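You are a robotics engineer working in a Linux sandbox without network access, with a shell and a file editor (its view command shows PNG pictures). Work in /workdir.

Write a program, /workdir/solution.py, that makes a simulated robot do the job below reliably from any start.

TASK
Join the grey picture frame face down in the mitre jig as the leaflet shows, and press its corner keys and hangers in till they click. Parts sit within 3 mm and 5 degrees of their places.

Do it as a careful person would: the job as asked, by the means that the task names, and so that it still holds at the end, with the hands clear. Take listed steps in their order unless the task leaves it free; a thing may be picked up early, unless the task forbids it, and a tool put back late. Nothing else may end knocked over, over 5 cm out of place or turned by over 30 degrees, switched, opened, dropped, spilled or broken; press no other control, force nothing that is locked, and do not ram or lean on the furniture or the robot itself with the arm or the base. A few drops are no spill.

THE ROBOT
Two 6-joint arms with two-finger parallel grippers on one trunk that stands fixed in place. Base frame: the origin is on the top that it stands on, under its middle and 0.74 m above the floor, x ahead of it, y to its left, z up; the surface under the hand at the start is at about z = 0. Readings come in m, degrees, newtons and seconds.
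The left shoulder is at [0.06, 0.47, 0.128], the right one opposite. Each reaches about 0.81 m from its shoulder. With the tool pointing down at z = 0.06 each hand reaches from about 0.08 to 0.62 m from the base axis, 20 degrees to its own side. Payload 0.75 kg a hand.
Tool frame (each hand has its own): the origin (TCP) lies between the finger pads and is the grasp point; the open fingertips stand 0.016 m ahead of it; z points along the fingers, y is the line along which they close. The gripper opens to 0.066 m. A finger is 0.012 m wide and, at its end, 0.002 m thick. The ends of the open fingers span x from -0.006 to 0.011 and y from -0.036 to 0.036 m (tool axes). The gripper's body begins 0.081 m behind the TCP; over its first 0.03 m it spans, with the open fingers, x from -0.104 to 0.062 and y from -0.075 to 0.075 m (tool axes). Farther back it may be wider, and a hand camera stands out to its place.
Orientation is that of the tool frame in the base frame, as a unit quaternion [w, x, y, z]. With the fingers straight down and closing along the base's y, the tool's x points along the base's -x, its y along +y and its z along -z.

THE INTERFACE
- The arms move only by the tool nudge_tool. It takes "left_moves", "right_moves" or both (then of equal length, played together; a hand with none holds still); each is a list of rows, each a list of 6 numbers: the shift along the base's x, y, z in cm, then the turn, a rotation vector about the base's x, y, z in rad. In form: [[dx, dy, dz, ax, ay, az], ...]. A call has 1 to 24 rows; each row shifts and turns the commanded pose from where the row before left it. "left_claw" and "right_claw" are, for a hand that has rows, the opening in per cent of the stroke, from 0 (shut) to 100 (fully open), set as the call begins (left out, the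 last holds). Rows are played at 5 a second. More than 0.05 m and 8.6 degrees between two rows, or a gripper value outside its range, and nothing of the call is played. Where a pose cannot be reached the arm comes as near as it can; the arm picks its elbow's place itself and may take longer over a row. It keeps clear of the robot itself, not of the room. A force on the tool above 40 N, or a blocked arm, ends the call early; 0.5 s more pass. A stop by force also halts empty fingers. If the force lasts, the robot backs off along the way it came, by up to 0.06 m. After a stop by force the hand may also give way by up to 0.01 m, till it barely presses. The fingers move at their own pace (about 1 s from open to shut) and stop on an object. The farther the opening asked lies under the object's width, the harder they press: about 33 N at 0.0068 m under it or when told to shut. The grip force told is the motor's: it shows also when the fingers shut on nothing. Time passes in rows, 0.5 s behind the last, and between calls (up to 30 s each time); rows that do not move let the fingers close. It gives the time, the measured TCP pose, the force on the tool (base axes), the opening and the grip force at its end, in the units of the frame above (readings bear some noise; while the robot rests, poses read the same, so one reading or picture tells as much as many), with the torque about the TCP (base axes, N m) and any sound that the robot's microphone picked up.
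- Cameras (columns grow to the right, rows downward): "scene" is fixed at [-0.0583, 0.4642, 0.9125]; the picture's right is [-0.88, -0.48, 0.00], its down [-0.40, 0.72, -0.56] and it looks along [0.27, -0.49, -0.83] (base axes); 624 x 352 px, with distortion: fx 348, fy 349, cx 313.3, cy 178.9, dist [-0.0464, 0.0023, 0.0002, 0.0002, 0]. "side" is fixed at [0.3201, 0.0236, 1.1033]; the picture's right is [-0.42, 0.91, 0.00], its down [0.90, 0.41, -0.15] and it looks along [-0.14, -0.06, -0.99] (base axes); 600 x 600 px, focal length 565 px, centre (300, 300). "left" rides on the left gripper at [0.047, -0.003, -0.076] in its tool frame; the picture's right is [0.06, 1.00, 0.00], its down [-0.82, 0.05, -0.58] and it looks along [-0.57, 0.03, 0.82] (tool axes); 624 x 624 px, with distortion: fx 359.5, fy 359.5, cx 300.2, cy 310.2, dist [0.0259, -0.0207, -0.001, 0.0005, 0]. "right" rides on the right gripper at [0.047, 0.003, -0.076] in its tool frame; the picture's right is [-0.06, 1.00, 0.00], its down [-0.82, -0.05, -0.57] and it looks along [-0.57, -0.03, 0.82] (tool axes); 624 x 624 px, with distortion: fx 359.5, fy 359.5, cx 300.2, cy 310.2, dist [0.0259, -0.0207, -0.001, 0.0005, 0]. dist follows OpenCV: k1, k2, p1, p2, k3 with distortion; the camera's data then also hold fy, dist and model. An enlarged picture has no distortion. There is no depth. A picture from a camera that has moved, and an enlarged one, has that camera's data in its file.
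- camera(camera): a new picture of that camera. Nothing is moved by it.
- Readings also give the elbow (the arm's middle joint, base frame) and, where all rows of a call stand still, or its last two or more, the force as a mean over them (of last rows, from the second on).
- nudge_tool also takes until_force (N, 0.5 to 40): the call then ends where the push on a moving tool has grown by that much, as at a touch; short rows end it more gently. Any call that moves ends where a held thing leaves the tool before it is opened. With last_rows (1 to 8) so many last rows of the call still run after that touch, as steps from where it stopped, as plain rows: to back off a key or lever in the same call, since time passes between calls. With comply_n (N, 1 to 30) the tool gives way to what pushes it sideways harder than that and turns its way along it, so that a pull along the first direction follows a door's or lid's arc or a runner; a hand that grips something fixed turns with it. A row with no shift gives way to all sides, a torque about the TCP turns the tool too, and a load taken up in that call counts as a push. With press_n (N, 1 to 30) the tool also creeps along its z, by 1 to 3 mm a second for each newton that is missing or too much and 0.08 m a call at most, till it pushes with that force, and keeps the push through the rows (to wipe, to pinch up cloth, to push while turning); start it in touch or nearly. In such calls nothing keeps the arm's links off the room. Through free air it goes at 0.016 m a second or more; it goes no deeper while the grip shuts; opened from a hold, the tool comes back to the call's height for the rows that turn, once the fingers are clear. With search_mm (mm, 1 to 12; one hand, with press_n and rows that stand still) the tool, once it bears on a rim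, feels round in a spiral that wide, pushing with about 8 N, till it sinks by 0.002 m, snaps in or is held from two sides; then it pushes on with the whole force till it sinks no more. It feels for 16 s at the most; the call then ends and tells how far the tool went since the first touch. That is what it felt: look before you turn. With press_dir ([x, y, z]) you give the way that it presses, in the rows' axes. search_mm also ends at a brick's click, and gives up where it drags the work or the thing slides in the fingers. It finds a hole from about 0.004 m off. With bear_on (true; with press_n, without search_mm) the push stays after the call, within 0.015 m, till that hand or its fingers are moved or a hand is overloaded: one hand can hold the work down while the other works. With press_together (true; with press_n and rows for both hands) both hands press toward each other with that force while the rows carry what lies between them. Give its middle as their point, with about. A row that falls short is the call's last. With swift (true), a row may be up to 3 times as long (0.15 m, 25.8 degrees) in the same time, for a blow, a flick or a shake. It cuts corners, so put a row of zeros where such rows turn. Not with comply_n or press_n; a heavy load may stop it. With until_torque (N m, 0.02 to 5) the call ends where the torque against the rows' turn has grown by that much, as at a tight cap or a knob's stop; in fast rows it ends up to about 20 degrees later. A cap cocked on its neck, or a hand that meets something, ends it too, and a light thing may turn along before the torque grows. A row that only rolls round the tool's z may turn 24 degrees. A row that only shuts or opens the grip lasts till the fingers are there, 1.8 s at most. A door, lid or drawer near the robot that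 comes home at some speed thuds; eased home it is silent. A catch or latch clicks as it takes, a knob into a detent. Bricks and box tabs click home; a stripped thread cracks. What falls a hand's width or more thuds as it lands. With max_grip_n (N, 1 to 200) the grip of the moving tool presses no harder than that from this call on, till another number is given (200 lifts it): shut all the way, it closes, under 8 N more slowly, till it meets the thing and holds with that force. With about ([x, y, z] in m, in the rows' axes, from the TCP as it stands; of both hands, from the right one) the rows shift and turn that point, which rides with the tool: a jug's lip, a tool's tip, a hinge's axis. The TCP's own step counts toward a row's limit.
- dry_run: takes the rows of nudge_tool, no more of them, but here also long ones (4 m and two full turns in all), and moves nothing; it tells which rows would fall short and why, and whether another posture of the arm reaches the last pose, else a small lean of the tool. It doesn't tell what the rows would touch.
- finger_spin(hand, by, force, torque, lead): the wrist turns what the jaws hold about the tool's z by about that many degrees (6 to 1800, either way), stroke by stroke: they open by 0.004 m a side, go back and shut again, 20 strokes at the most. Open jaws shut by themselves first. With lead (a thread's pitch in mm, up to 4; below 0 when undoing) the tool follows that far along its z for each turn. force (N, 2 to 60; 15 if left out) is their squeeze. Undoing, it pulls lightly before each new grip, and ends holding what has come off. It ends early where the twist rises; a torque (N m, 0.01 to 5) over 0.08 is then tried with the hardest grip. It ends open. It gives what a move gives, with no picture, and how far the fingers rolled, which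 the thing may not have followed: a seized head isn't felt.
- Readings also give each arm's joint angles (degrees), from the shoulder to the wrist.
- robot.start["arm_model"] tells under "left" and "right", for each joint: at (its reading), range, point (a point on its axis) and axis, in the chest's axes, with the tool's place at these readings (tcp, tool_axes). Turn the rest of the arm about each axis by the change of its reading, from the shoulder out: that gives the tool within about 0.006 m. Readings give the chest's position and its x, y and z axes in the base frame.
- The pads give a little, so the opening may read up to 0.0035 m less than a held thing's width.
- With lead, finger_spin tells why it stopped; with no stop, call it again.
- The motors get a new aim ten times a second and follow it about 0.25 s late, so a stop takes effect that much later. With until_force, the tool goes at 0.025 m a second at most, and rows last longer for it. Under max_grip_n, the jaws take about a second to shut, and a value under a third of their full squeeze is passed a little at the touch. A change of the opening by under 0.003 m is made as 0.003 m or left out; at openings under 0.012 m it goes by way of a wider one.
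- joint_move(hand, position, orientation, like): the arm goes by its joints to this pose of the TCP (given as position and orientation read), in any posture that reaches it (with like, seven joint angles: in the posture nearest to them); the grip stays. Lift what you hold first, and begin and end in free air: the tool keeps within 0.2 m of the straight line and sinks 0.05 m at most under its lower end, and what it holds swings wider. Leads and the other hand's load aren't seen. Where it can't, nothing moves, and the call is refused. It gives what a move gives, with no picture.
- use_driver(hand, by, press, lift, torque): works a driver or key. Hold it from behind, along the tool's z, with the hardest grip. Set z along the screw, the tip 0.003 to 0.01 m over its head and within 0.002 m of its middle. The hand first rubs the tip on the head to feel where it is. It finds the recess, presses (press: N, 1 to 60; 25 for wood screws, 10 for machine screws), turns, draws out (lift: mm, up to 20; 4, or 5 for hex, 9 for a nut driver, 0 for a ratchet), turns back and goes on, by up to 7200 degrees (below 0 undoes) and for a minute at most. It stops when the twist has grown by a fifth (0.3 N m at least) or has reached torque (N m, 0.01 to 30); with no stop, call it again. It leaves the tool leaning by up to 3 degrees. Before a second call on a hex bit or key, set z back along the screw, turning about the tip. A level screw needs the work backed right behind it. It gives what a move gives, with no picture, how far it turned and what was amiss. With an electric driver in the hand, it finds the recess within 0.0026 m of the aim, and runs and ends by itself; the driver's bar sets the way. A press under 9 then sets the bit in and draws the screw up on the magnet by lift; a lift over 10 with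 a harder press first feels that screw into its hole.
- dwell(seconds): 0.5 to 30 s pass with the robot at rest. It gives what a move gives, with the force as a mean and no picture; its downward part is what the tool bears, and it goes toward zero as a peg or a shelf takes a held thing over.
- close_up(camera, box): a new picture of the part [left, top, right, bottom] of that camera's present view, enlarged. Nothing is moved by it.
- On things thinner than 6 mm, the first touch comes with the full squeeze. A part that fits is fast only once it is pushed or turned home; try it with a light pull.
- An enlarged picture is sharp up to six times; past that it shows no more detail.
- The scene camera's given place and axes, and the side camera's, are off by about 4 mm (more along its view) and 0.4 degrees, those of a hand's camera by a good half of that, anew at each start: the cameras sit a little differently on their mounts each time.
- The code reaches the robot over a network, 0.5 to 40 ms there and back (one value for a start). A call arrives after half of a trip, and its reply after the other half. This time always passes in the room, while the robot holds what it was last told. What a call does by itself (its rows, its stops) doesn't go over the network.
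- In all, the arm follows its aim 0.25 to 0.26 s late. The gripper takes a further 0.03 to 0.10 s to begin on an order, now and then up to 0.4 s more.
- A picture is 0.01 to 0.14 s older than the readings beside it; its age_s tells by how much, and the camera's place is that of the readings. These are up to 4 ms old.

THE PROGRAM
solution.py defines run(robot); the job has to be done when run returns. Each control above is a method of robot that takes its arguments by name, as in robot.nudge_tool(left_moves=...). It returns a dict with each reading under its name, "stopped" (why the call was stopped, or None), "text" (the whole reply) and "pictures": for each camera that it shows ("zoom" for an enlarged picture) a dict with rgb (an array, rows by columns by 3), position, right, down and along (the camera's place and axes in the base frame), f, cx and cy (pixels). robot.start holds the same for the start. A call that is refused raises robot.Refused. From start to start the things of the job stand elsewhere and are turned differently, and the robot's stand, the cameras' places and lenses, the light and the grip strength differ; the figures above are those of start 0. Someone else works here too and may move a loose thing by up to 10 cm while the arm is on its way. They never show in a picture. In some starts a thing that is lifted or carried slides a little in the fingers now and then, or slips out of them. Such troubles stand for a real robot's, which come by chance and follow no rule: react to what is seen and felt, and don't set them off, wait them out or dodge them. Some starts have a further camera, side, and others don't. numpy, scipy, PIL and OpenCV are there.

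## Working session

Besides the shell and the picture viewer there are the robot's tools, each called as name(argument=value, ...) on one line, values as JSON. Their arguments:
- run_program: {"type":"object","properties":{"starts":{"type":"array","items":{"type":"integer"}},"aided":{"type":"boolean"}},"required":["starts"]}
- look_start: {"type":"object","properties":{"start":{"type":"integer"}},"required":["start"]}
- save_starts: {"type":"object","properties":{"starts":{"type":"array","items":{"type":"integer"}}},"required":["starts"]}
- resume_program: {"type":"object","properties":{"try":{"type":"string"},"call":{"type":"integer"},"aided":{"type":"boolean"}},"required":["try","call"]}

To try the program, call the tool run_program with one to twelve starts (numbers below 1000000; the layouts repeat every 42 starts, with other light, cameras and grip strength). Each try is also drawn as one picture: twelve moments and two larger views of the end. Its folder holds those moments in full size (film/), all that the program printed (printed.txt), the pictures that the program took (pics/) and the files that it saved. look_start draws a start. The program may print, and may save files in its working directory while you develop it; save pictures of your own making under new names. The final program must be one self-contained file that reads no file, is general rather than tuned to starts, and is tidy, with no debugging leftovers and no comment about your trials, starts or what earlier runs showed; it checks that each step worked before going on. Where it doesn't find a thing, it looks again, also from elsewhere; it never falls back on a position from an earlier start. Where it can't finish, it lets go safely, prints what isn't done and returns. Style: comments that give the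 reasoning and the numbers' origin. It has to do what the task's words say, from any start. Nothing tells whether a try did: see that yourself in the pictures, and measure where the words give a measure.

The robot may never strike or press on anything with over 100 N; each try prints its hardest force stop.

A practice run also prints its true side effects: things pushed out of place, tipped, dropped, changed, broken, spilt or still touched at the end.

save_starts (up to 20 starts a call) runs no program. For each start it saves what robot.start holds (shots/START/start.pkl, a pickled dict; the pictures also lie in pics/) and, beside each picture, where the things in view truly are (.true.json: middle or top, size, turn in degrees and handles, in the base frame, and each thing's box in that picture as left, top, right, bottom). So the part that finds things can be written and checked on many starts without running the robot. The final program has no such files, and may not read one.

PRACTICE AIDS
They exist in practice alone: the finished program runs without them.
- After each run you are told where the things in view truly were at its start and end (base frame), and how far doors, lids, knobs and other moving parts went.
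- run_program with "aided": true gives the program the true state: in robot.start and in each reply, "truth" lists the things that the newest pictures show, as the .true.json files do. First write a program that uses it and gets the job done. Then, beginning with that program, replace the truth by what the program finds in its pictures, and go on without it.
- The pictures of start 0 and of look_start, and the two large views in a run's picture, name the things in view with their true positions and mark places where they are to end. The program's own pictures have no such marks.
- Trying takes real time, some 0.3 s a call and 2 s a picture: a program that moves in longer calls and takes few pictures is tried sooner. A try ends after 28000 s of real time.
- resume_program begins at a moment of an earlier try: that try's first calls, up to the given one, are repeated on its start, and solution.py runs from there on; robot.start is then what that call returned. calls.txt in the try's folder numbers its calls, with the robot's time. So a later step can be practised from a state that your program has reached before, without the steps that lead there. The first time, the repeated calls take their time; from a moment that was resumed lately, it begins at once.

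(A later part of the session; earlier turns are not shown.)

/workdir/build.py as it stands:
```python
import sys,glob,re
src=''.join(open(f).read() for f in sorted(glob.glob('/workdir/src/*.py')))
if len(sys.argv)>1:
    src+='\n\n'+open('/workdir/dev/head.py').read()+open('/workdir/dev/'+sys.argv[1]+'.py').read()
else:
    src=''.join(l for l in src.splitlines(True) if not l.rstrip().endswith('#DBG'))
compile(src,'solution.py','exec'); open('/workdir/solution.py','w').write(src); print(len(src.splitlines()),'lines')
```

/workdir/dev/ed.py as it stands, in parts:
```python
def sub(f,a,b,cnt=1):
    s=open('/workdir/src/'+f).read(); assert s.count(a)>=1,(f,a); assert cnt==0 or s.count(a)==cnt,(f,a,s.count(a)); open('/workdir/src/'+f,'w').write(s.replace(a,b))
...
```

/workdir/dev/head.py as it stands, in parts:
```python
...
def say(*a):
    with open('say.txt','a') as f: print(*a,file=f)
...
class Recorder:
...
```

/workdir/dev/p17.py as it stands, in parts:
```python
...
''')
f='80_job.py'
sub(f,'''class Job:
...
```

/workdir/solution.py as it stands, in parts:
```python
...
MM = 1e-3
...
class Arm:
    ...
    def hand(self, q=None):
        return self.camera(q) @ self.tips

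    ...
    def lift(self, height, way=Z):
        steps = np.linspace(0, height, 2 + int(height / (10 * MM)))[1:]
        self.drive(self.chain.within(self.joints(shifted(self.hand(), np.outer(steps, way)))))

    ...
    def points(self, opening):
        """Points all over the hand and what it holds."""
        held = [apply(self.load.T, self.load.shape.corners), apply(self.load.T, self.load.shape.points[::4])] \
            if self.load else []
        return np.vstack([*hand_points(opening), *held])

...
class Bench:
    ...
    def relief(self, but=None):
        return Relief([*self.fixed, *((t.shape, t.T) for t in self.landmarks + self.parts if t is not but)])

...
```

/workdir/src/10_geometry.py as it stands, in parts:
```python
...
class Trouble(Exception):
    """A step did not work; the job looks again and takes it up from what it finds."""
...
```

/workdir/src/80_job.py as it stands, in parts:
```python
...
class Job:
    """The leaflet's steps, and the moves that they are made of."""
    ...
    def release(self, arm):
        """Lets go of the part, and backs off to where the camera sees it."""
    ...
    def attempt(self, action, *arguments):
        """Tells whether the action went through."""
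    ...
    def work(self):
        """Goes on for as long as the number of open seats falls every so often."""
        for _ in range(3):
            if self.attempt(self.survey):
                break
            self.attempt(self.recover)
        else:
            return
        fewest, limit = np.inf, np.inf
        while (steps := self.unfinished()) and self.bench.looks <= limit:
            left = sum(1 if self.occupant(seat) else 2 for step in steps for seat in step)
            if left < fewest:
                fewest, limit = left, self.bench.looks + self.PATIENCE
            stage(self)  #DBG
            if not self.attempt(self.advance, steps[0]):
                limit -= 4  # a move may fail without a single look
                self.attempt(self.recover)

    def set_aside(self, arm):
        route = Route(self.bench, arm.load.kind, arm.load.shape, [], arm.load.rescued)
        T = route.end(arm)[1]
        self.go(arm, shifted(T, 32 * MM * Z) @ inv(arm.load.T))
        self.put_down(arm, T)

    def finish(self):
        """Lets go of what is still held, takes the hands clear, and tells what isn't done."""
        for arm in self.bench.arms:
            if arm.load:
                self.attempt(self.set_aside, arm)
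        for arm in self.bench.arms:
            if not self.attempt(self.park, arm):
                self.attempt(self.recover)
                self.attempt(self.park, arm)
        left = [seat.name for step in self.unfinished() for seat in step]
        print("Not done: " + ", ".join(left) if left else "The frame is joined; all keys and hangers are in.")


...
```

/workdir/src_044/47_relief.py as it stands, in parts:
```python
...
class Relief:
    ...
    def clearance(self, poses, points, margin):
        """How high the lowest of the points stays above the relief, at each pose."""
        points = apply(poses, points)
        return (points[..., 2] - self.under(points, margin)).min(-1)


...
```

```bash
cd /workdir/dev; cat > p18.py <<'EOF'
from ed import *
sub('80_job.py','''"""Goes on for as long as the number of open seats falls every so often."""''','''"""Goes on for as long as a part gets into its seat, or a fitting clicks, every so often."""''')
sub('80_job.py','''    def set_aside(self, arm):
        route =''','''    def set_aside(self, arm):
        """Puts what the arm holds down in a free place."""
        route =''')
sub('80_job.py','''    def finish(self):
        """Lets go of what is still held, takes the hands clear, and tells what isn't done."""
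        for arm in self.bench.arms:
            if arm.load:
                self.attempt(self.set_aside, arm)
''','''    def let_go(self, arm):
        """Opens the jaws just over whatever lies under them."""
        gap = self.bench.relief().clearance(arm.hand(), arm.points(arm.opening), 2)
        arm.lift(max(gap - 2 * MM, 0), -Z)
        self.release(arm)

    def finish(self):
        """Lets go of what is still held, takes the hands clear, and tells what isn't done."""
        for arm in self.bench.arms:
            for action in self.set_aside, self.set_aside, self.let_go:
                if arm.load and not self.attempt(action, arm):
                    self.attempt(self.recover)
''')
EOF
python p18.py; cd ..; cat src/47_relief.py; python build.py; awk 'length>120' solution.py | wc -l
```

```text
# ----------------------------------------------------------------------------- what is in the way

class Relief:
    """The height of what stands on the table, on a 2 mm grid."""

    CELL, CORNER, SIZE = 2 * MM, np.array([-0.2, -0.85]), (500, 850)

    def __init__(self, things):
        self.heights = {0: np.zeros(self.SIZE, np.float32)}
        for shape, T in things:
            for corners, faces in zip(shape.solids, shape.faces):
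                corners, normals = apply(T, corners), faces[:, :3] @ T[:3, :3].T
                covered = np.zeros(self.SIZE, np.uint8)
                cv2.fillConvexPoly(covered, cv2.convexHull(self.cells(corners)[:, ::-1].copy()), 1)
                i, j = np.nonzero(covered)
                flat, up = np.c_[i, j] * self.CELL + self.CORNER, normals[:, 2] > 0.05
                top = (normals[up] @ T[:3, 3] - faces[up, 3] - flat @ normals[up, :2].T) / normals[up, 2]
                top = np.clip(top.min(1), corners[:, 2].min(), corners[:, 2].max())
                self.heights[0][i, j] = np.maximum(self.heights[0][i, j], top)

    def cells(self, points):
        cells = ((points[..., :2] - self.CORNER) / self.CELL).round().astype(np.int32)
        return np.clip(cells, 0, np.int32(self.SIZE) - 1)

    def under(self, points, margin=0):
        """The greatest height within margin (mm) of each point; with a negative margin, the least."""
        if margin not in self.heights:
            disc = cv2.getStructuringElement(cv2.MORPH_ELLIPSE, (abs(margin) + 1,) * 2)
            self.heights[margin] = (cv2.dilate if margin > 0 else cv2.erode)(self.heights[0], disc)
        cells = self.cells(points)
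        return self.heights[margin][cells[..., 0], cells[..., 1]]

    def clearance(self, poses, points, margin):
        """How high the lowest of the points stays above the relief, at each pose."""
        points = apply(poses, points)
        return (points[..., 2] - self.under(points, margin)).min(-1)


WEDGE, BODY = Shape(finger(1)[:1], 3), Shape(HAND_BODY, 22)


def hand_points(opening):
    """Points on the hand's edges: those on the fingers' wedges, closest near the tips, and the rest."""
    near = WEDGE.points[:, 2] > -14 * MM
    tips, rest = (np.vstack(points) + Y * opening / 2 for points in (
        (WEDGE.corners, WEDGE.points[near], WEDGE.points[~near][::3]), (np.multiply(finger(1)[1], MM),)))
    return np.vstack([tips, tips * [1, -1, 1]]), np.vstack([rest, rest * [1, -1, 1], BODY.corners, BODY.points])
2065 lines
0
```

run_program(starts=[106,107,108,109,110,111])

```text
start 106: the program ran to its end; ended at 643 s after 367 calls; force stops 0; side effects: none; picture: runs/045_start106/film.png
truly, at the start (base frame, m): plain long moulding middle [0.363, 0.226, 0.016], turned -1.0 degrees; plain short moulding middle [0.278, 0.399, 0.015], turned -131.0 degrees; drilled long moulding middle [0.314, 0.291, 0.016], turned 1.0 degrees; drilled short moulding middle [0.316, 0.171, 0.016], turned 1.0 degrees; corner key middle [0.243, -0.424, 0.012], turned 107.0 degrees; corner key middle [0.197, -0.228, 0.012], turned 179.0 degrees; corner key middle [0.318, -0.252, 0.017], turned -90.0 degrees; corner key middle [0.41, -0.307, 0.015], turned 171.0 degrees; bridge hanger middle [0.392, -0.217, 0.011], turned -27.0 degrees; bridge hanger middle [0.422, -0.424, 0.009], turned 103.0 degrees; fittings board middle [0.31, -0.31, 0.009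], turned -90.0 degrees; mitre jig middle [0.29, -0.03, 0.014], turned -90.0 degrees; moulding board middle [0.315, 0.261, 0.003], turned -89.0 degrees; joining leaflet middle [0.576, -0.041, 0.133], turned -93.0 degrees; lantern plinth middle [0.598, -0.525, 0.012], turned -101.0 degrees
truly, at the end (base frame, m): plain long moulding middle [0.214, -0.03, 0.024], turned -90.0 degrees; plain short moulding middle [0.29, -0.136, 0.024], turned 0.0 degrees; drilled long moulding middle [0.367, -0.03, 0.024], turned 90.0 degrees; drilled short moulding middle [0.291, 0.076, 0.024], turned 180.0 degrees; corner key middle [0.357, 0.066, 0.034], turned -179.0 degrees; corner key middle [0.357, -0.127, 0.035], turned 90.0 degrees; corner key middle [0.224, -0.126, 0.034], turned 0.0 degrees; corner key middle [0.224, 0.066, 0.034], turned -90.0 degrees; bridge hanger middle [0.37, -0.03, 0.035], turned 90.0 degrees; bridge hanger middle [0.291, 0.079, 0.035], turned 0.0 degrees; fittings board middle [0.309, -0.312, 0.009], turned -90.0 degrees; moulding board middle [0.315, 0.261, 0.003], turned -89.0 degrees; lantern plinth middle [0.598, -0.525, 0.012], turned -101.0 degrees
The frame is joined; all keys and hangers are in.

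start 107: the program ran to its end; ended at 639 s after 381 calls; force stops 0; side effects: none; picture: runs/045_start107/film.png
truly, at the start (base frame, m): plain long moulding middle [0.29, 0.236, 0.016], turned -3.0 degrees; plain short moulding middle [0.312, 0.388, 0.016], turned -145.0 degrees; drilled long moulding middle [0.293, 0.296, 0.016], turned -3.0 degrees; drilled short moulding middle [0.287, 0.176, 0.016], turned -3.0 degrees; corner key middle [0.178, -0.285, 0.012], turned 23.0 degrees; corner key middle [0.261, -0.3, 0.015], turned 167.0 degrees; corner key middle [0.353, -0.383, 0.015], turned 106.0 degrees; corner key middle [0.441, -0.334, 0.009], turned -174.0 degrees; bridge hanger middle [0.408, -0.422, 0.005], turned 44.0 degrees; bridge hanger middle [0.286, -0.385, 0.011], turned 165.0 degrees; mitre jig middle [0.29, -0.03, 0.014], turned -90.0 degrees; fittings board middle [0.303, -0.307, 0.009], turned -93.0 degrees; moulding board middle [0.291, 0.266, 0.003], turned -93.0 degrees; joining leaflet middle [0.58, -0.011, 0.133], turned -91.0 degrees
truly, at the end (base frame, m): plain long moulding middle [0.214, -0.029, 0.024], turned -90.0 degrees; plain short moulding middle [0.291, -0.136, 0.024], turned 0.0 degrees; drilled long moulding middle [0.367, -0.029, 0.024], turned 90.0 degrees; drilled short moulding middle [0.29, 0.076, 0.024], turned 180.0 degrees; corner key middle [0.224, 0.067, 0.034], turned -91.0 degrees; corner key middle [0.356, 0.067, 0.034], turned -179.0 degrees; corner key middle [0.357, -0.126, 0.034], turned 91.0 degrees; corner key middle [0.224, -0.126, 0.034], turned 1.0 degrees; bridge hanger middle [0.29, 0.079, 0.035], turned 180.0 degrees; bridge hanger middle [0.37, -0.029,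 0.035], turned 91.0 degrees; fittings board middle [0.303, -0.307, 0.009], turned -93.0 degrees; moulding board middle [0.291, 0.266, 0.003], turned -93.0 degrees; lantern plinth middle [0.554, -0.513, 0.012], turned -61.0 degrees
Setback: the corner key is not where it was
Setback: the corner key is not where it was
The frame is joined; all keys and hangers are in.

start 108: the program ran to its end; ended at 745 s after 434 calls; force stops 1, the hardest at 40 N; side effects: none; picture: runs/045_start108/film.png
truly, at the start (base frame, m): plain long moulding middle [0.309, 0.261, 0.016], turned -4.0 degrees; plain short moulding middle [0.276, 0.385, 0.016], turned -6.0 degrees; drilled long moulding middle [0.313, 0.321, 0.016], turned -4.0 degrees; drilled short moulding middle [0.32, 0.196, 0.016], turned 0.0 degrees; corner key middle [0.295, -0.216, 0.012], turned 9.0 degrees; corner key middle [0.235, -0.405, 0.015], turned -112.0 degrees; corner key middle [0.365, -0.41, 0.012], turned -142.0 degrees; corner key middle [0.425, -0.239, 0.009], turned -48.0 degrees; bridge hanger middle [0.423, -0.407, 0.005], turned 34.0 degrees; bridge hanger middle [0.311, -0.298, 0.011], turned -35.0 degrees; fittings board middle [0.307, -0.313, 0.009], turned -87.0 degrees; mitre jig middle [0.29, -0.03, 0.014], turned -90.0 degrees; joining leaflet middle [0.574, -0.039, 0.133], turned -90.0 degrees; moulding board middle [0.311, 0.291, 0.003], turned -94.0 degrees; lantern plinth middle [0.582, -0.486, 0.012], turned -80.0 degrees
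truly, at the end (base frame, m): plain long moulding middle [0.214, -0.03, 0.024], turned -90.0 degrees; plain short moulding middle [0.29, -0.136, 0.024], turned 0.0 degrees; drilled long moulding middle [0.366, -0.03, 0.024], turned 90.0 degrees; drilled short moulding middle [0.289, 0.076, 0.024], turned -180.0 degrees; corner key middle [0.357, -0.126, 0.035], turned 91.0 degrees; corner key middle [0.356, 0.066, 0.034], turned -179.0 degrees; corner key middle [0.223, -0.127, 0.035], turned 0.0 degrees; corner key middle [0.223, 0.066, 0.034], turned -90.0 degrees; bridge hanger middle [0.369, -0.03, 0.035], turned 90.0 degrees; bridge hanger middle [0.289, 0.079, 0.035], turned 1.0 degrees; fittings board middle [0.307, -0.313, 0.009], turned -87.0 degrees; moulding board middle [0.311, 0.291, 0.003], turned -94.0 degrees; lantern plinth middle [0.582, -0.486, 0.012], turned -80.0 degrees
Setback: the near left corner key does not find its holes
Setback: the corner key is not where it was
The frame is joined; all keys and hangers are in.

start 109: the program ran to its end; ended at 859 s after 512 calls; force stops 1, the hardest at 40 N; side effects: none; picture: runs/045_start109/film.png
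truly, at the start (base frame, m): plain long moulding middle [0.3, 0.262, 0.016], turned -9.0 degrees; plain short moulding middle [0.318, 0.38, 0.016], turned -9.0 degrees; drilled long moulding middle [0.309, 0.321, 0.016], turned -9.0 degrees; drilled short moulding middle [0.29, 0.203, 0.016], turned -9.0 degrees; corner key middle [0.251, -0.374, 0.015], turned 42.0 degrees; corner key middle [0.347, -0.429, 0.009], turned 179.0 degrees; corner key middle [0.333, -0.251, 0.017], turned -91.0 degrees; corner key middle [0.227, -0.281, 0.016], turned 178.0 degrees; bridge hanger middle [0.39, -0.336, 0.011], turned -97.0 degrees; bridge hanger middle [0.405, -0.408, 0.011], turned 138.0 degrees; mitre jig middle [0.29, -0.03, 0.014], turned -90.0 degrees; fittings board middle [0.325, -0.308, 0.009], turned -91.0 degrees; joining leaflet middle [0.575, -0.03, 0.133], turned -90.0 degrees; moulding board middle [0.304, 0.291, 0.003], turned -99.0 degrees; lantern plinth middle [0.558, -0.492, 0.012], turned -78.0 degrees
truly, at the end (base frame, m): plain long moulding middle [0.214, -0.031, 0.024], turned -90.0 degrees; plain short moulding middle [0.291, -0.136, 0.024], turned 0.0 degrees; drilled long moulding middle [0.366, -0.031, 0.024], turned 90.0 degrees; drilled short moulding middle [0.29, 0.076, 0.024], turned -180.0 degrees; corner key middle [0.357, 0.066, 0.035], turned 179.0 degrees; corner key middle [0.223, 0.066, 0.034], turned -89.0 degrees; corner key middle [0.224, -0.127, 0.035], turned -1.0 degrees; corner key middle [0.357, -0.127, 0.035], turned 91.0 degrees; bridge hanger middle [0.369, -0.031, 0.035], turned 90.0 degrees; bridge hanger middle [0.29, 0.079, 0.035], turned 0.0 degrees; fittings board middle [0.325, -0.309, 0.009], turned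 -91.0 degrees; moulding board middle [0.304, 0.291, 0.003], turned -99.0 degrees; lantern plinth middle [0.558, -0.492, 0.012], turned -78.0 degrees
Setback: the near left corner key is not in its holes
Setback: the corner key does not lie as it seemed
Setback: the fingers don't get down beside the corner key
Setback: the near left corner key does not find its holes
Setback: the right arm was stopped in row 3 (right hand): the force on the tool passed its limit at 40 N (the readings are from after the stop); the commanded pose is now the measured one
The frame is joined; all keys and hangers are in.

start 110: the program ran to its end; ended at 624 s after 366 calls; force stops 0; side effects: none; picture: runs/045_start110/film.png
truly, at the start (base frame, m): plain long moulding middle [0.313, 0.247, 0.016], turned -1.0 degrees; plain short moulding middle [0.29, 0.397, 0.016], turned 22.0 degrees; drilled long moulding middle [0.314, 0.307, 0.016], turned -1.0 degrees; drilled short moulding middle [0.312, 0.187, 0.016], turned -1.0 degrees; corner key middle [0.43, -0.368, 0.012], turned -82.0 degrees; corner key middle [0.291, -0.431, 0.009], turned 155.0 degrees; corner key middle [0.344, -0.211, 0.012], turned -168.0 degrees; corner key middle [0.172, -0.246, 0.009], turned 44.0 degrees; bridge hanger middle [0.42, -0.238, 0.011], turned -33.0 degrees; bridge hanger middle [0.396, -0.328, 0.011], turned 140.0 degrees; fittings board middle [0.31, -0.31, 0.009], turned -90.0 degrees; mitre jig middle [0.29, -0.03, 0.014], turned -90.0 degrees; moulding board middle [0.313, 0.277, 0.003], turned -91.0 degrees; joining leaflet middle [0.586, -0.025, 0.133], turned -91.0 degrees; lantern plinth middle [0.578, -0.503, 0.012], turned -100.0 degrees
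truly, at the end (base frame, m): plain long moulding middle [0.214, -0.03, 0.024], turned -90.0 degrees; plain short moulding middle [0.291, -0.136, 0.024], turned 0.0 degrees; drilled long moulding middle [0.367, -0.031, 0.024], turned 90.0 degrees; drilled short moulding middle [0.291, 0.075, 0.024], turned 180.0 degrees; corner key middle [0.224, -0.127, 0.035], turned -1.0 degrees; corner key middle [0.357, -0.127, 0.035], turned 91.0 degrees; corner key middle [0.357, 0.066, 0.034], turned -179.0 degrees; corner key middle [0.224, 0.066, 0.034], turned -91.0 degrees; bridge hanger middle [0.291, 0.078, 0.035], turned 0.0 degrees; bridge hanger middle [0.37, -0.031, 0.035], turned 90.0 degrees; fittings board middle [0.307, -0.315, 0.009], turned -90.0 degrees; moulding board middle [0.313, 0.277, 0.003], turned -91.0 degrees; lantern plinth middle [0.578, -0.503, 0.012], turned -100.0 degrees
The frame is joined; all keys and hangers are in.

start 111: the program ran to its end; ended at 588 s after 345 calls; force stops 1, the hardest at 40 N; side effects: none; picture: runs/045_start111/film.png
truly, at the start (base frame, m): plain long moulding middle [0.281, 0.244, 0.016], turned -6.0 degrees; plain short moulding middle [0.349, 0.388, 0.016], turned -177.0 degrees; drilled long moulding middle [0.288, 0.303, 0.016], turned -6.0 degrees; drilled short moulding middle [0.275, 0.184, 0.016], turned -6.0 degrees; corner key middle [0.238, -0.252, 0.017], turned -90.0 degrees; corner key middle [0.339, -0.297, 0.015], turned -177.0 degrees; corner key middle [0.295, -0.423, 0.009], turned -102.0 degrees; corner key middle [0.246, -0.415, 0.012], turned -174.0 degrees; bridge hanger middle [0.337, -0.213, 0.011], turned -36.0 degrees; bridge hanger middle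 [0.36, -0.358, 0.011], turned -107.0 degrees; mitre jig middle [0.29, -0.03, 0.014], turned -90.0 degrees; fittings board middle [0.31, -0.31, 0.009], turned -90.0 degrees; joining leaflet middle [0.554, 0.077, 0.133], turned -90.0 degrees; moulding board middle [0.284, 0.273, 0.003], turned -96.0 degrees; lantern plinth middle [0.59, -0.53, 0.012], turned -103.0 degrees
truly, at the end (base frame, m): plain long moulding middle [0.214, -0.03, 0.024], turned -90.0 degrees; plain short moulding middle [0.29, -0.136, 0.024], turned 0.0 degrees; drilled long moulding middle [0.366, -0.03, 0.024], turned 90.0 degrees; drilled short moulding middle [0.289, 0.076, 0.024], turned 180.0 degrees; corner key middle [0.224, -0.126, 0.034], turned 1.0 degrees; corner key middle [0.223, 0.067, 0.034], turned -91.0 degrees; corner key middle [0.357, -0.126, 0.035], turned 90.0 degrees; corner key middle [0.356, 0.067, 0.034], turned -179.0 degrees; bridge hanger middle [0.289, 0.079, 0.035], turned 180.0 degrees; bridge hanger middle [0.369, -0.03, 0.035], turned 91.0 degrees; fittings board middle [0.309, -0.312, 0.009], turned -89.0 degrees; moulding board middle [0.284, 0.273, 0.003], turned -96.0 degrees; lantern plinth middle [0.59, -0.53, 0.012], turned -103.0 degrees
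Setback: the moulding is not where it was
Setback: the plain short moulding does not go down in the jig
The frame is joined; all keys and hangers are in.
```

```bash
cd /workdir; cp solution.py dev/final_045.py; rm -rf src_045; cp -r src src_045; ls runs | tail -8; ls runs/045_start109; for s in 106 107 108 109 110 111; do echo $s; grep -c -i -E "snap|click" runs/045_start$s/calls.txt; done; head -c 1500 runs/045_start109/calls.txt
```

```text
043_start52
044_start51
045_start106
045_start107
045_start108
045_start109
045_start110
045_start111
calls.txt
film
film.png
pics
printed.txt
solution.py
106
0
107
0
108
0
109
0
110
0
111
0
1 2.7 s nudge_tool
2 4.6 s nudge_tool
3 4.6 s camera
4 7.1 s nudge_tool
5 7.1 s camera
6 9.6 s nudge_tool
7 9.6 s camera
8 12.1 s nudge_tool
9 12.1 s camera
10 18.1 s nudge_tool
11 22.5 s nudge_tool
12 22.5 s camera
13 25.0 s nudge_tool
14 25.0 s camera
15 27.5 s nudge_tool
16 27.5 s camera
17 30.0 s nudge_tool
18 30.0 s camera
19 62.9 s nudge_tool
20 65.8 s nudge_tool
21 65.8 s camera
22 68.5 s nudge_tool
23 69.6 s nudge_tool
24 69.6 s camera
25 72.0 s nudge_tool
26 73.1 s nudge_tool
27 74.4 s nudge_tool
28 75.3 s nudge_tool
29 76.9 s nudge_tool
30 76.9 s camera
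31 81.6 s nudge_tool
32 82.7 s nudge_tool
33 82.7 s camera
34 84.2 s nudge_tool
35 85.3 s nudge_tool
36 85.3 s camera
37 86.8 s nudge_tool
38 88.0 s nudge_tool
39 89.1 s nudge_tool
40 90.2 s nudge_tool
41 90.2 s camera
42 92.5 s nudge_tool
43 93.4 s nudge_tool
44 95.1 s nudge_tool
45 95.1 s camera
46 101.9 s nudge_tool
47 103.6 s nudge_tool
48 103.6 s camera
49 111.0 s nudge_tool
50 111.0 s camera
51 114.2 s nudge_tool
52 114.3 s camera
53 121.9 s nudge_tool
54 123.0 s nudge_tool
55 124.1 s nudge_tool
56 125.5 s nudge_tool
57 126.4 s nudge_tool
58 127.9 s nudge_tool
59 127.9 s camera
60 132.0 s nudge_tool
61 133.1 s nudge_tool
62 133.1 s camera
63 135.0 s nudge_tool
64 135.0 s camera
65 136.8 s nudge_tool
66 137.9 s nudge_tool
67 139.0 s nudge_tool
68 140.2 s nudge_tool
69 140.2 s camera
70 142.6 s nudge_tool
71 143.6 s nudge_tool
72 145.3 s nudge_tool
73 145.3 s camera
74 153.1 s nudge_tool
75 153.1 s camera
76 156.
```

View /workdir/runs/045_start109/film.png

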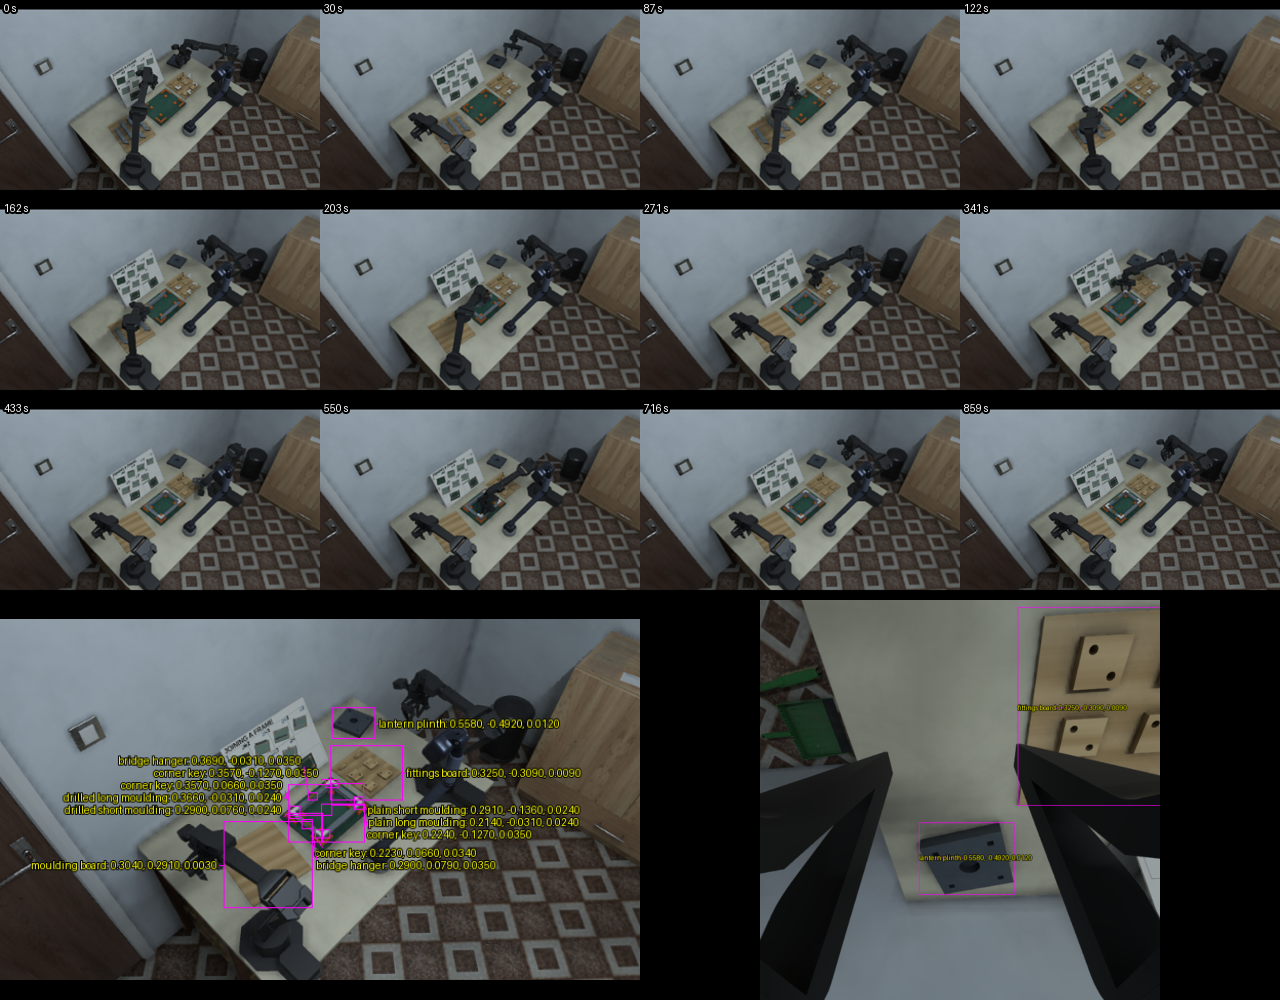

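run_program(starts=[112,113,114,115,116,117])

```text
start 112: the program ran to its end; ended at 513 s after 313 calls; force stops 0; side effects: none; picture: runs/046_start112/film.png
truly, at the start (base frame, m): plain long moulding middle [0.315, 0.234, 0.016], turned -1.0 degrees; plain short moulding middle [0.27, 0.401, 0.015], turned 136.0 degrees; drilled long moulding middle [0.316, 0.294, 0.016], turned -1.0 degrees; drilled short moulding middle [0.314, 0.174, 0.016], turned -1.0 degrees; corner key middle [0.251, -0.405, 0.015], turned -161.0 degrees; corner key middle [0.173, -0.266, 0.009], turned 131.0 degrees; corner key middle [0.304, -0.219, 0.012], turned -92.0 degrees; corner key middle [0.349, -0.402, 0.015], turned -100.0 degrees; bridge hanger middle [0.404, -0.422, 0.009], turned 92.0 degrees; bridge hanger middle [0.426, -0.235, 0.009], turned -153.0 degrees; mitre jig middle [0.29, -0.03, 0.014], turned -90.0 degrees; joining leaflet middle [0.576, -0.026, 0.133], turned -90.0 degrees; moulding board middle [0.315, 0.264, 0.003], turned -91.0 degrees; fittings board middle [0.312, -0.319, 0.009], turned -85.0 degrees
truly, at the end (base frame, m): plain long moulding middle [0.215, -0.029, 0.024], turned -90.0 degrees; plain short moulding middle [0.29, -0.136, 0.024], turned 0.0 degrees; drilled long moulding middle [0.367, -0.029, 0.024], turned 90.0 degrees; drilled short moulding middle [0.291, 0.077, 0.024], turned 180.0 degrees; corner key middle [0.357, -0.126, 0.034], turned 91.0 degrees; corner key middle [0.224, -0.126, 0.034], turned 0.0 degrees; corner key middle [0.224, 0.068, 0.034], turned -91.0 degrees; corner key middle [0.357, 0.067, 0.034], turned -179.0 degrees; bridge hanger middle [0.37, -0.029, 0.035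], turned 90.0 degrees; bridge hanger middle [0.291, 0.08, 0.035], turned 180.0 degrees; fittings board middle [0.311, -0.32, 0.009], turned -85.0 degrees; moulding board middle [0.315, 0.264, 0.003], turned -91.0 degrees; lantern plinth middle [0.55, -0.528, 0.012], turned -84.0 degrees
The frame is joined; all keys and hangers are in.

start 113: the program ran to its end; ended at 574 s after 336 calls; force stops 0; side effects: none; picture: runs/046_start113/film.png
truly, at the start (base frame, m): plain long moulding middle [0.287, 0.241, 0.016], turned 1.0 degrees; plain short moulding middle [0.307, 0.41, 0.015], turned 40.0 degrees; drilled long moulding middle [0.287, 0.301, 0.016], turned 1.0 degrees; drilled short moulding middle [0.288, 0.181, 0.016], turned 1.0 degrees; corner key middle [0.331, -0.422, 0.012], turned 126.0 degrees; corner key middle [0.219, -0.274, 0.012], turned -138.0 degrees; corner key middle [0.327, -0.309, 0.016], turned 13.0 degrees; corner key middle [0.407, -0.276, 0.017], turned 31.0 degrees; bridge hanger middle [0.411, -0.219, 0.011], turned 26.0 degrees; bridge hanger middle [0.439, -0.4, 0.009], turned -18.0 degrees; mitre jig middle [0.29, -0.03, 0.014], turned -90.0 degrees; fittings board middle [0.322, -0.309, 0.009], turned -96.0 degrees; moulding board middle [0.287, 0.271, 0.003], turned -89.0 degrees; joining leaflet middle [0.58, -0.116, 0.133], turned -92.0 degrees; lantern plinth middle [0.596, -0.478, 0.012], turned -104.0 degrees
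truly, at the end (base frame, m): plain long moulding middle [0.214, -0.029, 0.024], turned -90.0 degrees; plain short moulding middle [0.291, -0.136, 0.024], turned 0.0 degrees; drilled long moulding middle [0.366, -0.029, 0.024], turned 90.0 degrees; drilled short moulding middle [0.291, 0.077, 0.024], turned 180.0 degrees; corner key middle [0.224, 0.067, 0.034], turned -91.0 degrees; corner key middle [0.357, 0.067, 0.034], turned -179.0 degrees; corner key middle [0.224, -0.126, 0.034], turned 1.0 degrees; corner key middle [0.357, -0.126, 0.034], turned 91.0 degrees; bridge hanger middle [0.369, -0.029, 0.035], turned 91.0 degrees; bridge hanger middle [0.291, 0.08, 0.035], turned 180.0 degrees; fittings board middle [0.322, -0.309, 0.009], turned -96.0 degrees; moulding board middle [0.287, 0.271, 0.003], turned -89.0 degrees; lantern plinth middle [0.596, -0.478, 0.012], turned -104.0 degrees
The frame is joined; all keys and hangers are in.

start 114: the program ran to its end; ended at 628 s after 356 calls; force stops 0; side effects: none; picture: runs/046_start114/film.png
truly, at the start (base frame, m): plain long moulding middle [0.283, 0.251, 0.016], turned -5.0 degrees; plain short moulding middle [0.358, 0.386, 0.016], turned 13.0 degrees; drilled long moulding middle [0.289, 0.311, 0.016], turned -5.0 degrees; drilled short moulding middle [0.277, 0.191, 0.016], turned -5.0 degrees; corner key middle [0.327, -0.421, 0.012], turned -40.0 degrees; corner key middle [0.249, -0.389, 0.015], turned 71.0 degrees; corner key middle [0.314, -0.25, 0.017], turned -86.0 degrees; corner key middle [0.432, -0.286, 0.009], turned -30.0 degrees; bridge hanger middle [0.282, -0.324, 0.011], turned -98.0 degrees; bridge hanger middle [0.181, -0.266, 0.009],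 turned 36.0 degrees; mitre jig middle [0.29, -0.03, 0.014], turned -90.0 degrees; fittings board middle [0.31, -0.308, 0.009], turned -86.0 degrees; lantern plinth middle [0.543, -0.474, 0.012], turned -97.0 degrees; joining leaflet middle [0.578, -0.05, 0.133], turned -89.0 degrees; moulding board middle [0.286, 0.281, 0.003], turned -95.0 degrees
truly, at the end (base frame, m): plain long moulding middle [0.214, -0.031, 0.024], turned -90.0 degrees; plain short moulding middle [0.29, -0.136, 0.024], turned 0.0 degrees; drilled long moulding middle [0.366, -0.031, 0.024], turned 90.0 degrees; drilled short moulding middle [0.289, 0.075, 0.024], turned 180.0 degrees; corner key middle [0.356, 0.066, 0.034], turned -179.0 degrees; corner key middle [0.223, 0.066, 0.035], turned -90.0 degrees; corner key middle [0.224, -0.127, 0.034], turned 0.0 degrees; corner key middle [0.357, -0.127, 0.034], turned 90.0 degrees; bridge hanger middle [0.369, -0.031, 0.035], turned 90.0 degrees; bridge hanger middle [0.289, 0.078, 0.035], turned 0.0 degrees; fittings board middle [0.31, -0.308, 0.009], turned -86.0 degrees; moulding board middle [0.286, 0.281, 0.003], turned -95.0 degrees; lantern plinth middle [0.543, -0.474, 0.012], turned -97.0 degrees
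Setback: the corner key is not where it was
Setback: the corner key is not where it was
The frame is joined; all keys and hangers are in.

start 115: the program ran to its end; ended at 598 s after 356 calls; force stops 0; side effects: none; picture: runs/046_start115/film.png
truly, at the start (base frame, m): plain long moulding middle [0.3, 0.236, 0.016], turned 2.0 degrees; plain short moulding middle [0.326, 0.388, 0.016], turned -18.0 degrees; drilled long moulding middle [0.298, 0.296, 0.016], turned 2.0 degrees; drilled short moulding middle [0.302, 0.176, 0.016], turned 2.0 degrees; corner key middle [0.429, -0.408, 0.009], turned -147.0 degrees; corner key middle [0.184, -0.283, 0.009], turned -26.0 degrees; corner key middle [0.268, -0.37, 0.017], turned -128.0 degrees; corner key middle [0.361, -0.405, 0.009], turned -141.0 degrees; bridge hanger middle [0.404, -0.303, 0.011], turned 148.0 degrees; bridge hanger middle [0.262, -0.301, 0.011], turned -179.0 degrees; mitre jig middle [0.29, -0.03, 0.014], turned -90.0 degrees; joining leaflet middle [0.565, -0.063, 0.133], turned -90.0 degrees; fittings board middle [0.321, -0.3, 0.009], turned -86.0 degrees; moulding board middle [0.299, 0.266, 0.003], turned -88.0 degrees; lantern plinth middle [0.587, -0.464, 0.012], turned -99.0 degrees
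truly, at the end (base frame, m): plain long moulding middle [0.214, -0.031, 0.024], turned -90.0 degrees; plain short moulding middle [0.29, -0.136, 0.024], turned 0.0 degrees; drilled long moulding middle [0.366, -0.031, 0.024], turned 90.0 degrees; drilled short moulding middle [0.289, 0.075, 0.024], turned -180.0 degrees; corner key middle [0.357, -0.127, 0.034], turned 91.0 degrees; corner key middle [0.223, 0.066, 0.034], turned -90.0 degrees; corner key middle [0.356, 0.066, 0.034], turned -179.0 degrees; corner key middle [0.223, -0.127, 0.034], turned -1.0 degrees; bridge hanger middle [0.289, 0.078, 0.035], turned 1.0 degrees; bridge hanger middle [0.369, -0.031, 0.035], turned 90.0 degrees; fittings board middle [0.321, -0.3, 0.009], turned -86.0 degrees; moulding board middle [0.299, 0.266, 0.003], turned -88.0 degrees; lantern plinth middle [0.587, -0.464, 0.012], turned -99.0 degrees
The frame is joined; all keys and hangers are in.

start 116: the program ran to its end; ended at 592 s after 342 calls; force stops 0; side effects: none; picture: runs/046_start116/film.png
truly, at the start (base frame, m): plain long moulding middle [0.31, 0.344, 0.016], turned -2.0 degrees; plain short moulding middle [0.252, 0.497, 0.016], turned -177.0 degrees; drilled long moulding middle [0.312, 0.404, 0.016], turned -2.0 degrees; drilled short moulding middle [0.308, 0.284, 0.016], turned -2.0 degrees; corner key middle [0.426, -0.226, 0.012], turned 172.0 degrees; corner key middle [0.434, -0.299, 0.009], turned -27.0 degrees; corner key middle [0.318, -0.152, 0.017], turned -90.0 degrees; corner key middle [0.251, -0.206, 0.016], turned -93.0 degrees; bridge hanger middle [0.413, -0.144, 0.011], turned 81.0 degrees; bridge hanger middle [0.228, -0.321, 0.009], turned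 47.0 degrees; mitre jig middle [0.29, 0.07, 0.014], turned -90.0 degrees; fittings board middle [0.31, -0.21, 0.009], turned -90.0 degrees; moulding board middle [0.311, 0.374, 0.003], turned -92.0 degrees; joining leaflet middle [0.58, 0.062, 0.133], turned -91.0 degrees
truly, at the end (base frame, m): plain long moulding middle [0.214, 0.071, 0.024], turned -90.0 degrees; plain short moulding middle [0.291, -0.036, 0.024], turned 0.0 degrees; drilled long moulding middle [0.366, 0.07, 0.024], turned 90.0 degrees; drilled short moulding middle [0.29, 0.176, 0.024], turned 180.0 degrees; corner key middle [0.224, 0.168, 0.035], turned -91.0 degrees; corner key middle [0.224, -0.026, 0.034], turned 0.0 degrees; corner key middle [0.357, -0.026, 0.034], turned 90.0 degrees; corner key middle [0.357, 0.167, 0.035], turned -179.0 degrees; bridge hanger middle [0.369, 0.07, 0.035], turned 90.0 degrees; bridge hanger middle [0.29, 0.179, 0.035], turned 180.0 degrees; moulding board middle [0.311, 0.374, 0.003], turned -92.0 degrees; fittings board middle [0.31, -0.211, 0.009], turned -90.0 degrees; lantern plinth middle [0.602, -0.442, 0.012], turned -94.0 degrees
Setback: the hanger is not where it was
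The frame is joined; all keys and hangers are in.

start 117: the program ran to its end; ended at 669 s after 401 calls; force stops 0; side effects: none; picture: runs/046_start117/film.png
truly, at the start (base frame, m): plain long moulding middle [0.303, 0.243, 0.016], turned 7.0 degrees; plain short moulding middle [0.307, 0.411, 0.015], turned 29.0 degrees; drilled long moulding middle [0.296, 0.303, 0.016], turned 7.0 degrees; drilled short moulding middle [0.31, 0.184, 0.016], turned 7.0 degrees; corner key middle [0.265, -0.25, 0.017], turned 11.0 degrees; corner key middle [0.297, -0.412, 0.012], turned -155.0 degrees; corner key middle [0.332, -0.294, 0.015], turned 79.0 degrees; corner key middle [0.349, -0.418, 0.012], turned -97.0 degrees; bridge hanger middle [0.397, -0.283, 0.011], turned 23.0 degrees; bridge hanger middle [0.435, -0.21, 0.005], turned -84.0 degrees; fittings board middle [0.31, -0.31, 0.009], turned -90.0 degrees; mitre jig middle [0.29, -0.03, 0.014], turned -90.0 degrees; joining leaflet middle [0.577, -0.05, 0.133], turned -91.0 degrees; moulding board middle [0.3, 0.273, 0.003], turned -83.0 degrees; lantern plinth middle [0.55, -0.476, 0.012], turned -110.0 degrees
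truly, at the end (base frame, m): plain long moulding middle [0.214, -0.03, 0.024], turned -90.0 degrees; plain short moulding middle [0.29, -0.136, 0.024], turned 0.0 degrees; drilled long moulding middle [0.367, -0.031, 0.024], turned 90.0 degrees; drilled short moulding middle [0.291, 0.076, 0.024], turned -180.0 degrees; corner key middle [0.224, -0.126, 0.034], turned 0.0 degrees; corner key middle [0.357, -0.127, 0.034], turned 91.0 degrees; corner key middle [0.224, 0.067, 0.034], turned -91.0 degrees; corner key middle [0.357, 0.066, 0.034], turned -179.0 degrees; bridge hanger middle [0.37, -0.031, 0.035], turned 90.0 degrees; bridge hanger middle [0.291, 0.079, 0.035], turned 1.0 degrees; fittings board middle [0.31, -0.31, 0.009], turned -90.0 degrees; moulding board middle [0.3, 0.273, 0.003], turned -83.0 degrees; lantern plinth middle [0.55, -0.476, 0.012], turned -110.0 degrees
Setback: the left arm was stopped in row 5 (left hand): the held thing left the tool; the commanded pose is now the measured one
Setback: the moulding is not where it was
Setback: the corner key does not lie as it seemed
The frame is joined; all keys and hangers are in.
```

```bash
cd /workdir; cmp solution.py dev/final_045.py && cmp solution.py runs/046_start117/solution.py && echo same; cat runs/046_start117/printed.txt; ls runs/046_start117/pics | grep png | head -40 | tr '\n' ' '; echo; cat dev/v.py; cat dev/sum.py; cat dev/e_job.py; grep -n -i -E "open\(|DBG|say\(|truth|start [0-9]|trial" solution.py
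```

```text
same
Setback: the left arm was stopped in row 5 (left hand): the held thing left the tool; the commanded pose is now the measured one
Setback: the moulding is not where it was
Setback: the corner key does not lie as it seemed
The frame is joined; all keys and hangers are in.
000_left.png 000_right.png 000_scene.png 000_side.png 003_left.png 006_left.png 008_left.png 010_left.png 014_right.png 017_right.png 019_right.png 021_right.png 025_left.png 027_left.png 039_left.png 042_left.png 044_left.png 050_left.png 053_left.png 056_left.png 062_left.png 066_left.png 069_left.png 071_left.png 079_left.png 082_left.png 084_left.png 089_left.png 094_left.png 097_left.png 099_left.png 108_left.png 113_left.png 115_left.png 122_left.png 126_left.png 130_left.png 134_left.png 136_left.png 139_left.png 
import sys,glob,cv2
from dbg import sheet
d='/workdir/runs/'+sys.argv[1]; F=sorted(glob.glob(d+'/v/*.jpg')); sel=[]
for a in sys.argv[2:]:
    if '-' in a: lo,hi=map(int,a.split('-')); sel+=[f for f in F if lo<=int(f[-12:-8])<=hi]
    else: sel+=[f for f in F if int(f[-12:-8])==int(a)]
ims=[cv2.imread(f) for f in sel][:12]; n=len(ims); cols=1 if n==1 else 2 if n in(2,4) else 3 if n<=6 else 4
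s=min(1,1500/(cols*936)); sheet([cv2.resize(i,None,fx=s,fy=s,interpolation=cv2.INTER_AREA) for i in ims],cols)
import glob,sys,re
for d in sorted(glob.glob('/workdir/runs/%s_*'%sys.argv[1]),key=lambda s:int(s.split('start')[-1])):
    t=open(d+'/say.txt').read()
    print(d.split('/')[-1],'snaps',t.count("'snap'"),'thud',t.count('thud'),'left tool',t.count('left the tool'),'twist',t.count('  twist'),'short',t.count('SHORT'),'elbow',t.count('ELBOW'),'picks',t.count('gripped'),'rest',t.count('to rest'),'press',len(re.findall(r'^  press',t,re.M)),'hunt',t.count('hunt'),'looks',t.count('picture #'),'force',t.count('passed its limit'))
_run=run
def run(robot):
    try: _run(Recorder(robot))
    except Exception: say(_tb.format_exc()); print(_tb.format_exc()[-600:])
1650:        # The first corrections were large, so the pictures are gone through again from nearer the truth.
```

View /workdir/runs/046_start117/film.png

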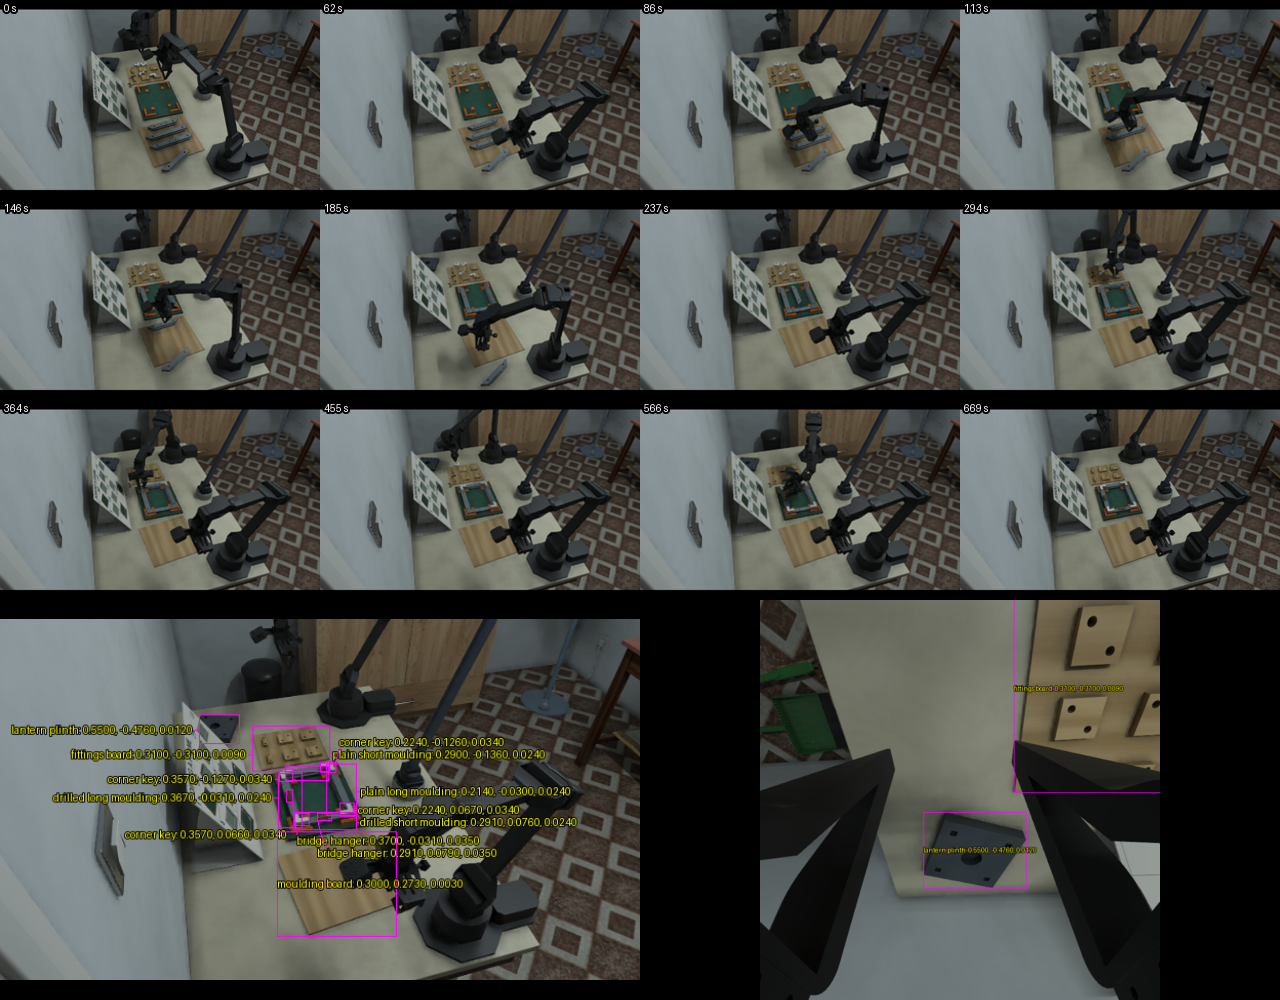

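```bash
cd /workdir; cat > dev/e_quit.py <<'EOF'
_run=run
class _Quit(Exception): pass
def run(robot):
    try:
        job=Job(Recorder(robot))
        def stop(*a): raise _Quit()
        def fail(*a): raise Trouble("test: no place to set it aside")
        go=job.go
        def go_once(arm,hand,opening=None):
            if arm.load: raise _Quit()
            go(arm,hand,opening)
        job.go=go_once
        try: job.work()
        except _Quit: pass
        job.go=go; job.set_aside=fail
        job.finish()
    except Exception: say(_tb.format_exc()); print(_tb.format_exc()[-900:])
EOF
python build.py e_quit
```

```text
2171 lines
```

run_program(starts=[106], aided=true)

```text
start 106: the program ran to its end; ended at 89 s after 35 calls; force stops 0; side effects: none; picture: runs/047_start106/film.png
truly, at the start (base frame, m): plain long moulding middle [0.363, 0.226, 0.016], turned -1.0 degrees; plain short moulding middle [0.278, 0.399, 0.015], turned -131.0 degrees; drilled long moulding middle [0.314, 0.291, 0.016], turned 1.0 degrees; drilled short moulding middle [0.316, 0.171, 0.016], turned 1.0 degrees; corner key middle [0.243, -0.424, 0.012], turned 107.0 degrees; corner key middle [0.197, -0.228, 0.012], turned 179.0 degrees; corner key middle [0.318, -0.252, 0.017], turned -90.0 degrees; corner key middle [0.41, -0.307, 0.015], turned 171.0 degrees; bridge hanger middle [0.392, -0.217, 0.011], turned -27.0 degrees; bridge hanger middle [0.422, -0.424, 0.009], turned 103.0 degrees; fittings board middle [0.31, -0.31, 0.009], turned -90.0 degrees; mitre jig middle [0.29, -0.03, 0.014], turned -90.0 degrees; moulding board middle [0.315, 0.261, 0.003], turned -89.0 degrees; joining leaflet middle [0.576, -0.041, 0.133], turned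 -93.0 degrees; lantern plinth middle [0.598, -0.525, 0.012], turned -101.0 degrees
truly, at the end (base frame, m): plain long moulding middle [0.363, 0.226, 0.016], turned -1.0 degrees; plain short moulding middle [0.278, 0.399, 0.015], turned -131.0 degrees; drilled long moulding middle [0.315, 0.29, 0.016], turned 1.0 degrees; drilled short moulding middle [0.316, 0.171, 0.016], turned 1.0 degrees; corner key middle [0.243, -0.424, 0.012], turned 107.0 degrees; corner key middle [0.197, -0.228, 0.012], turned 179.0 degrees; corner key middle [0.318, -0.252, 0.017], turned -90.0 degrees; corner key middle [0.41, -0.307, 0.015], turned 171.0 degrees; bridge hanger middle [0.392, -0.217, 0.011], turned -27.0 degrees; bridge hanger middle [0.422, -0.424, 0.009], turned 103.0 degrees; fittings board middle [0.31, -0.31, 0.009], turned -90.0 degrees; moulding board middle [0.315, 0.261, 0.003], turned -89.0 degrees; lantern plinth middle [0.598, -0.525, 0.012], turned -101.0 degrees
Setback: test: no place to set it aside
Setback: test: no place to set it aside
Not done: drilled long moulding, plain long moulding, drilled short moulding, plain short moulding, near right corner key, far right corner key, far left corner key, near left corner key, far hanger, left hanger
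```

```bash
cd /workdir; python build.py e_job
```

```text
2158 lines
```

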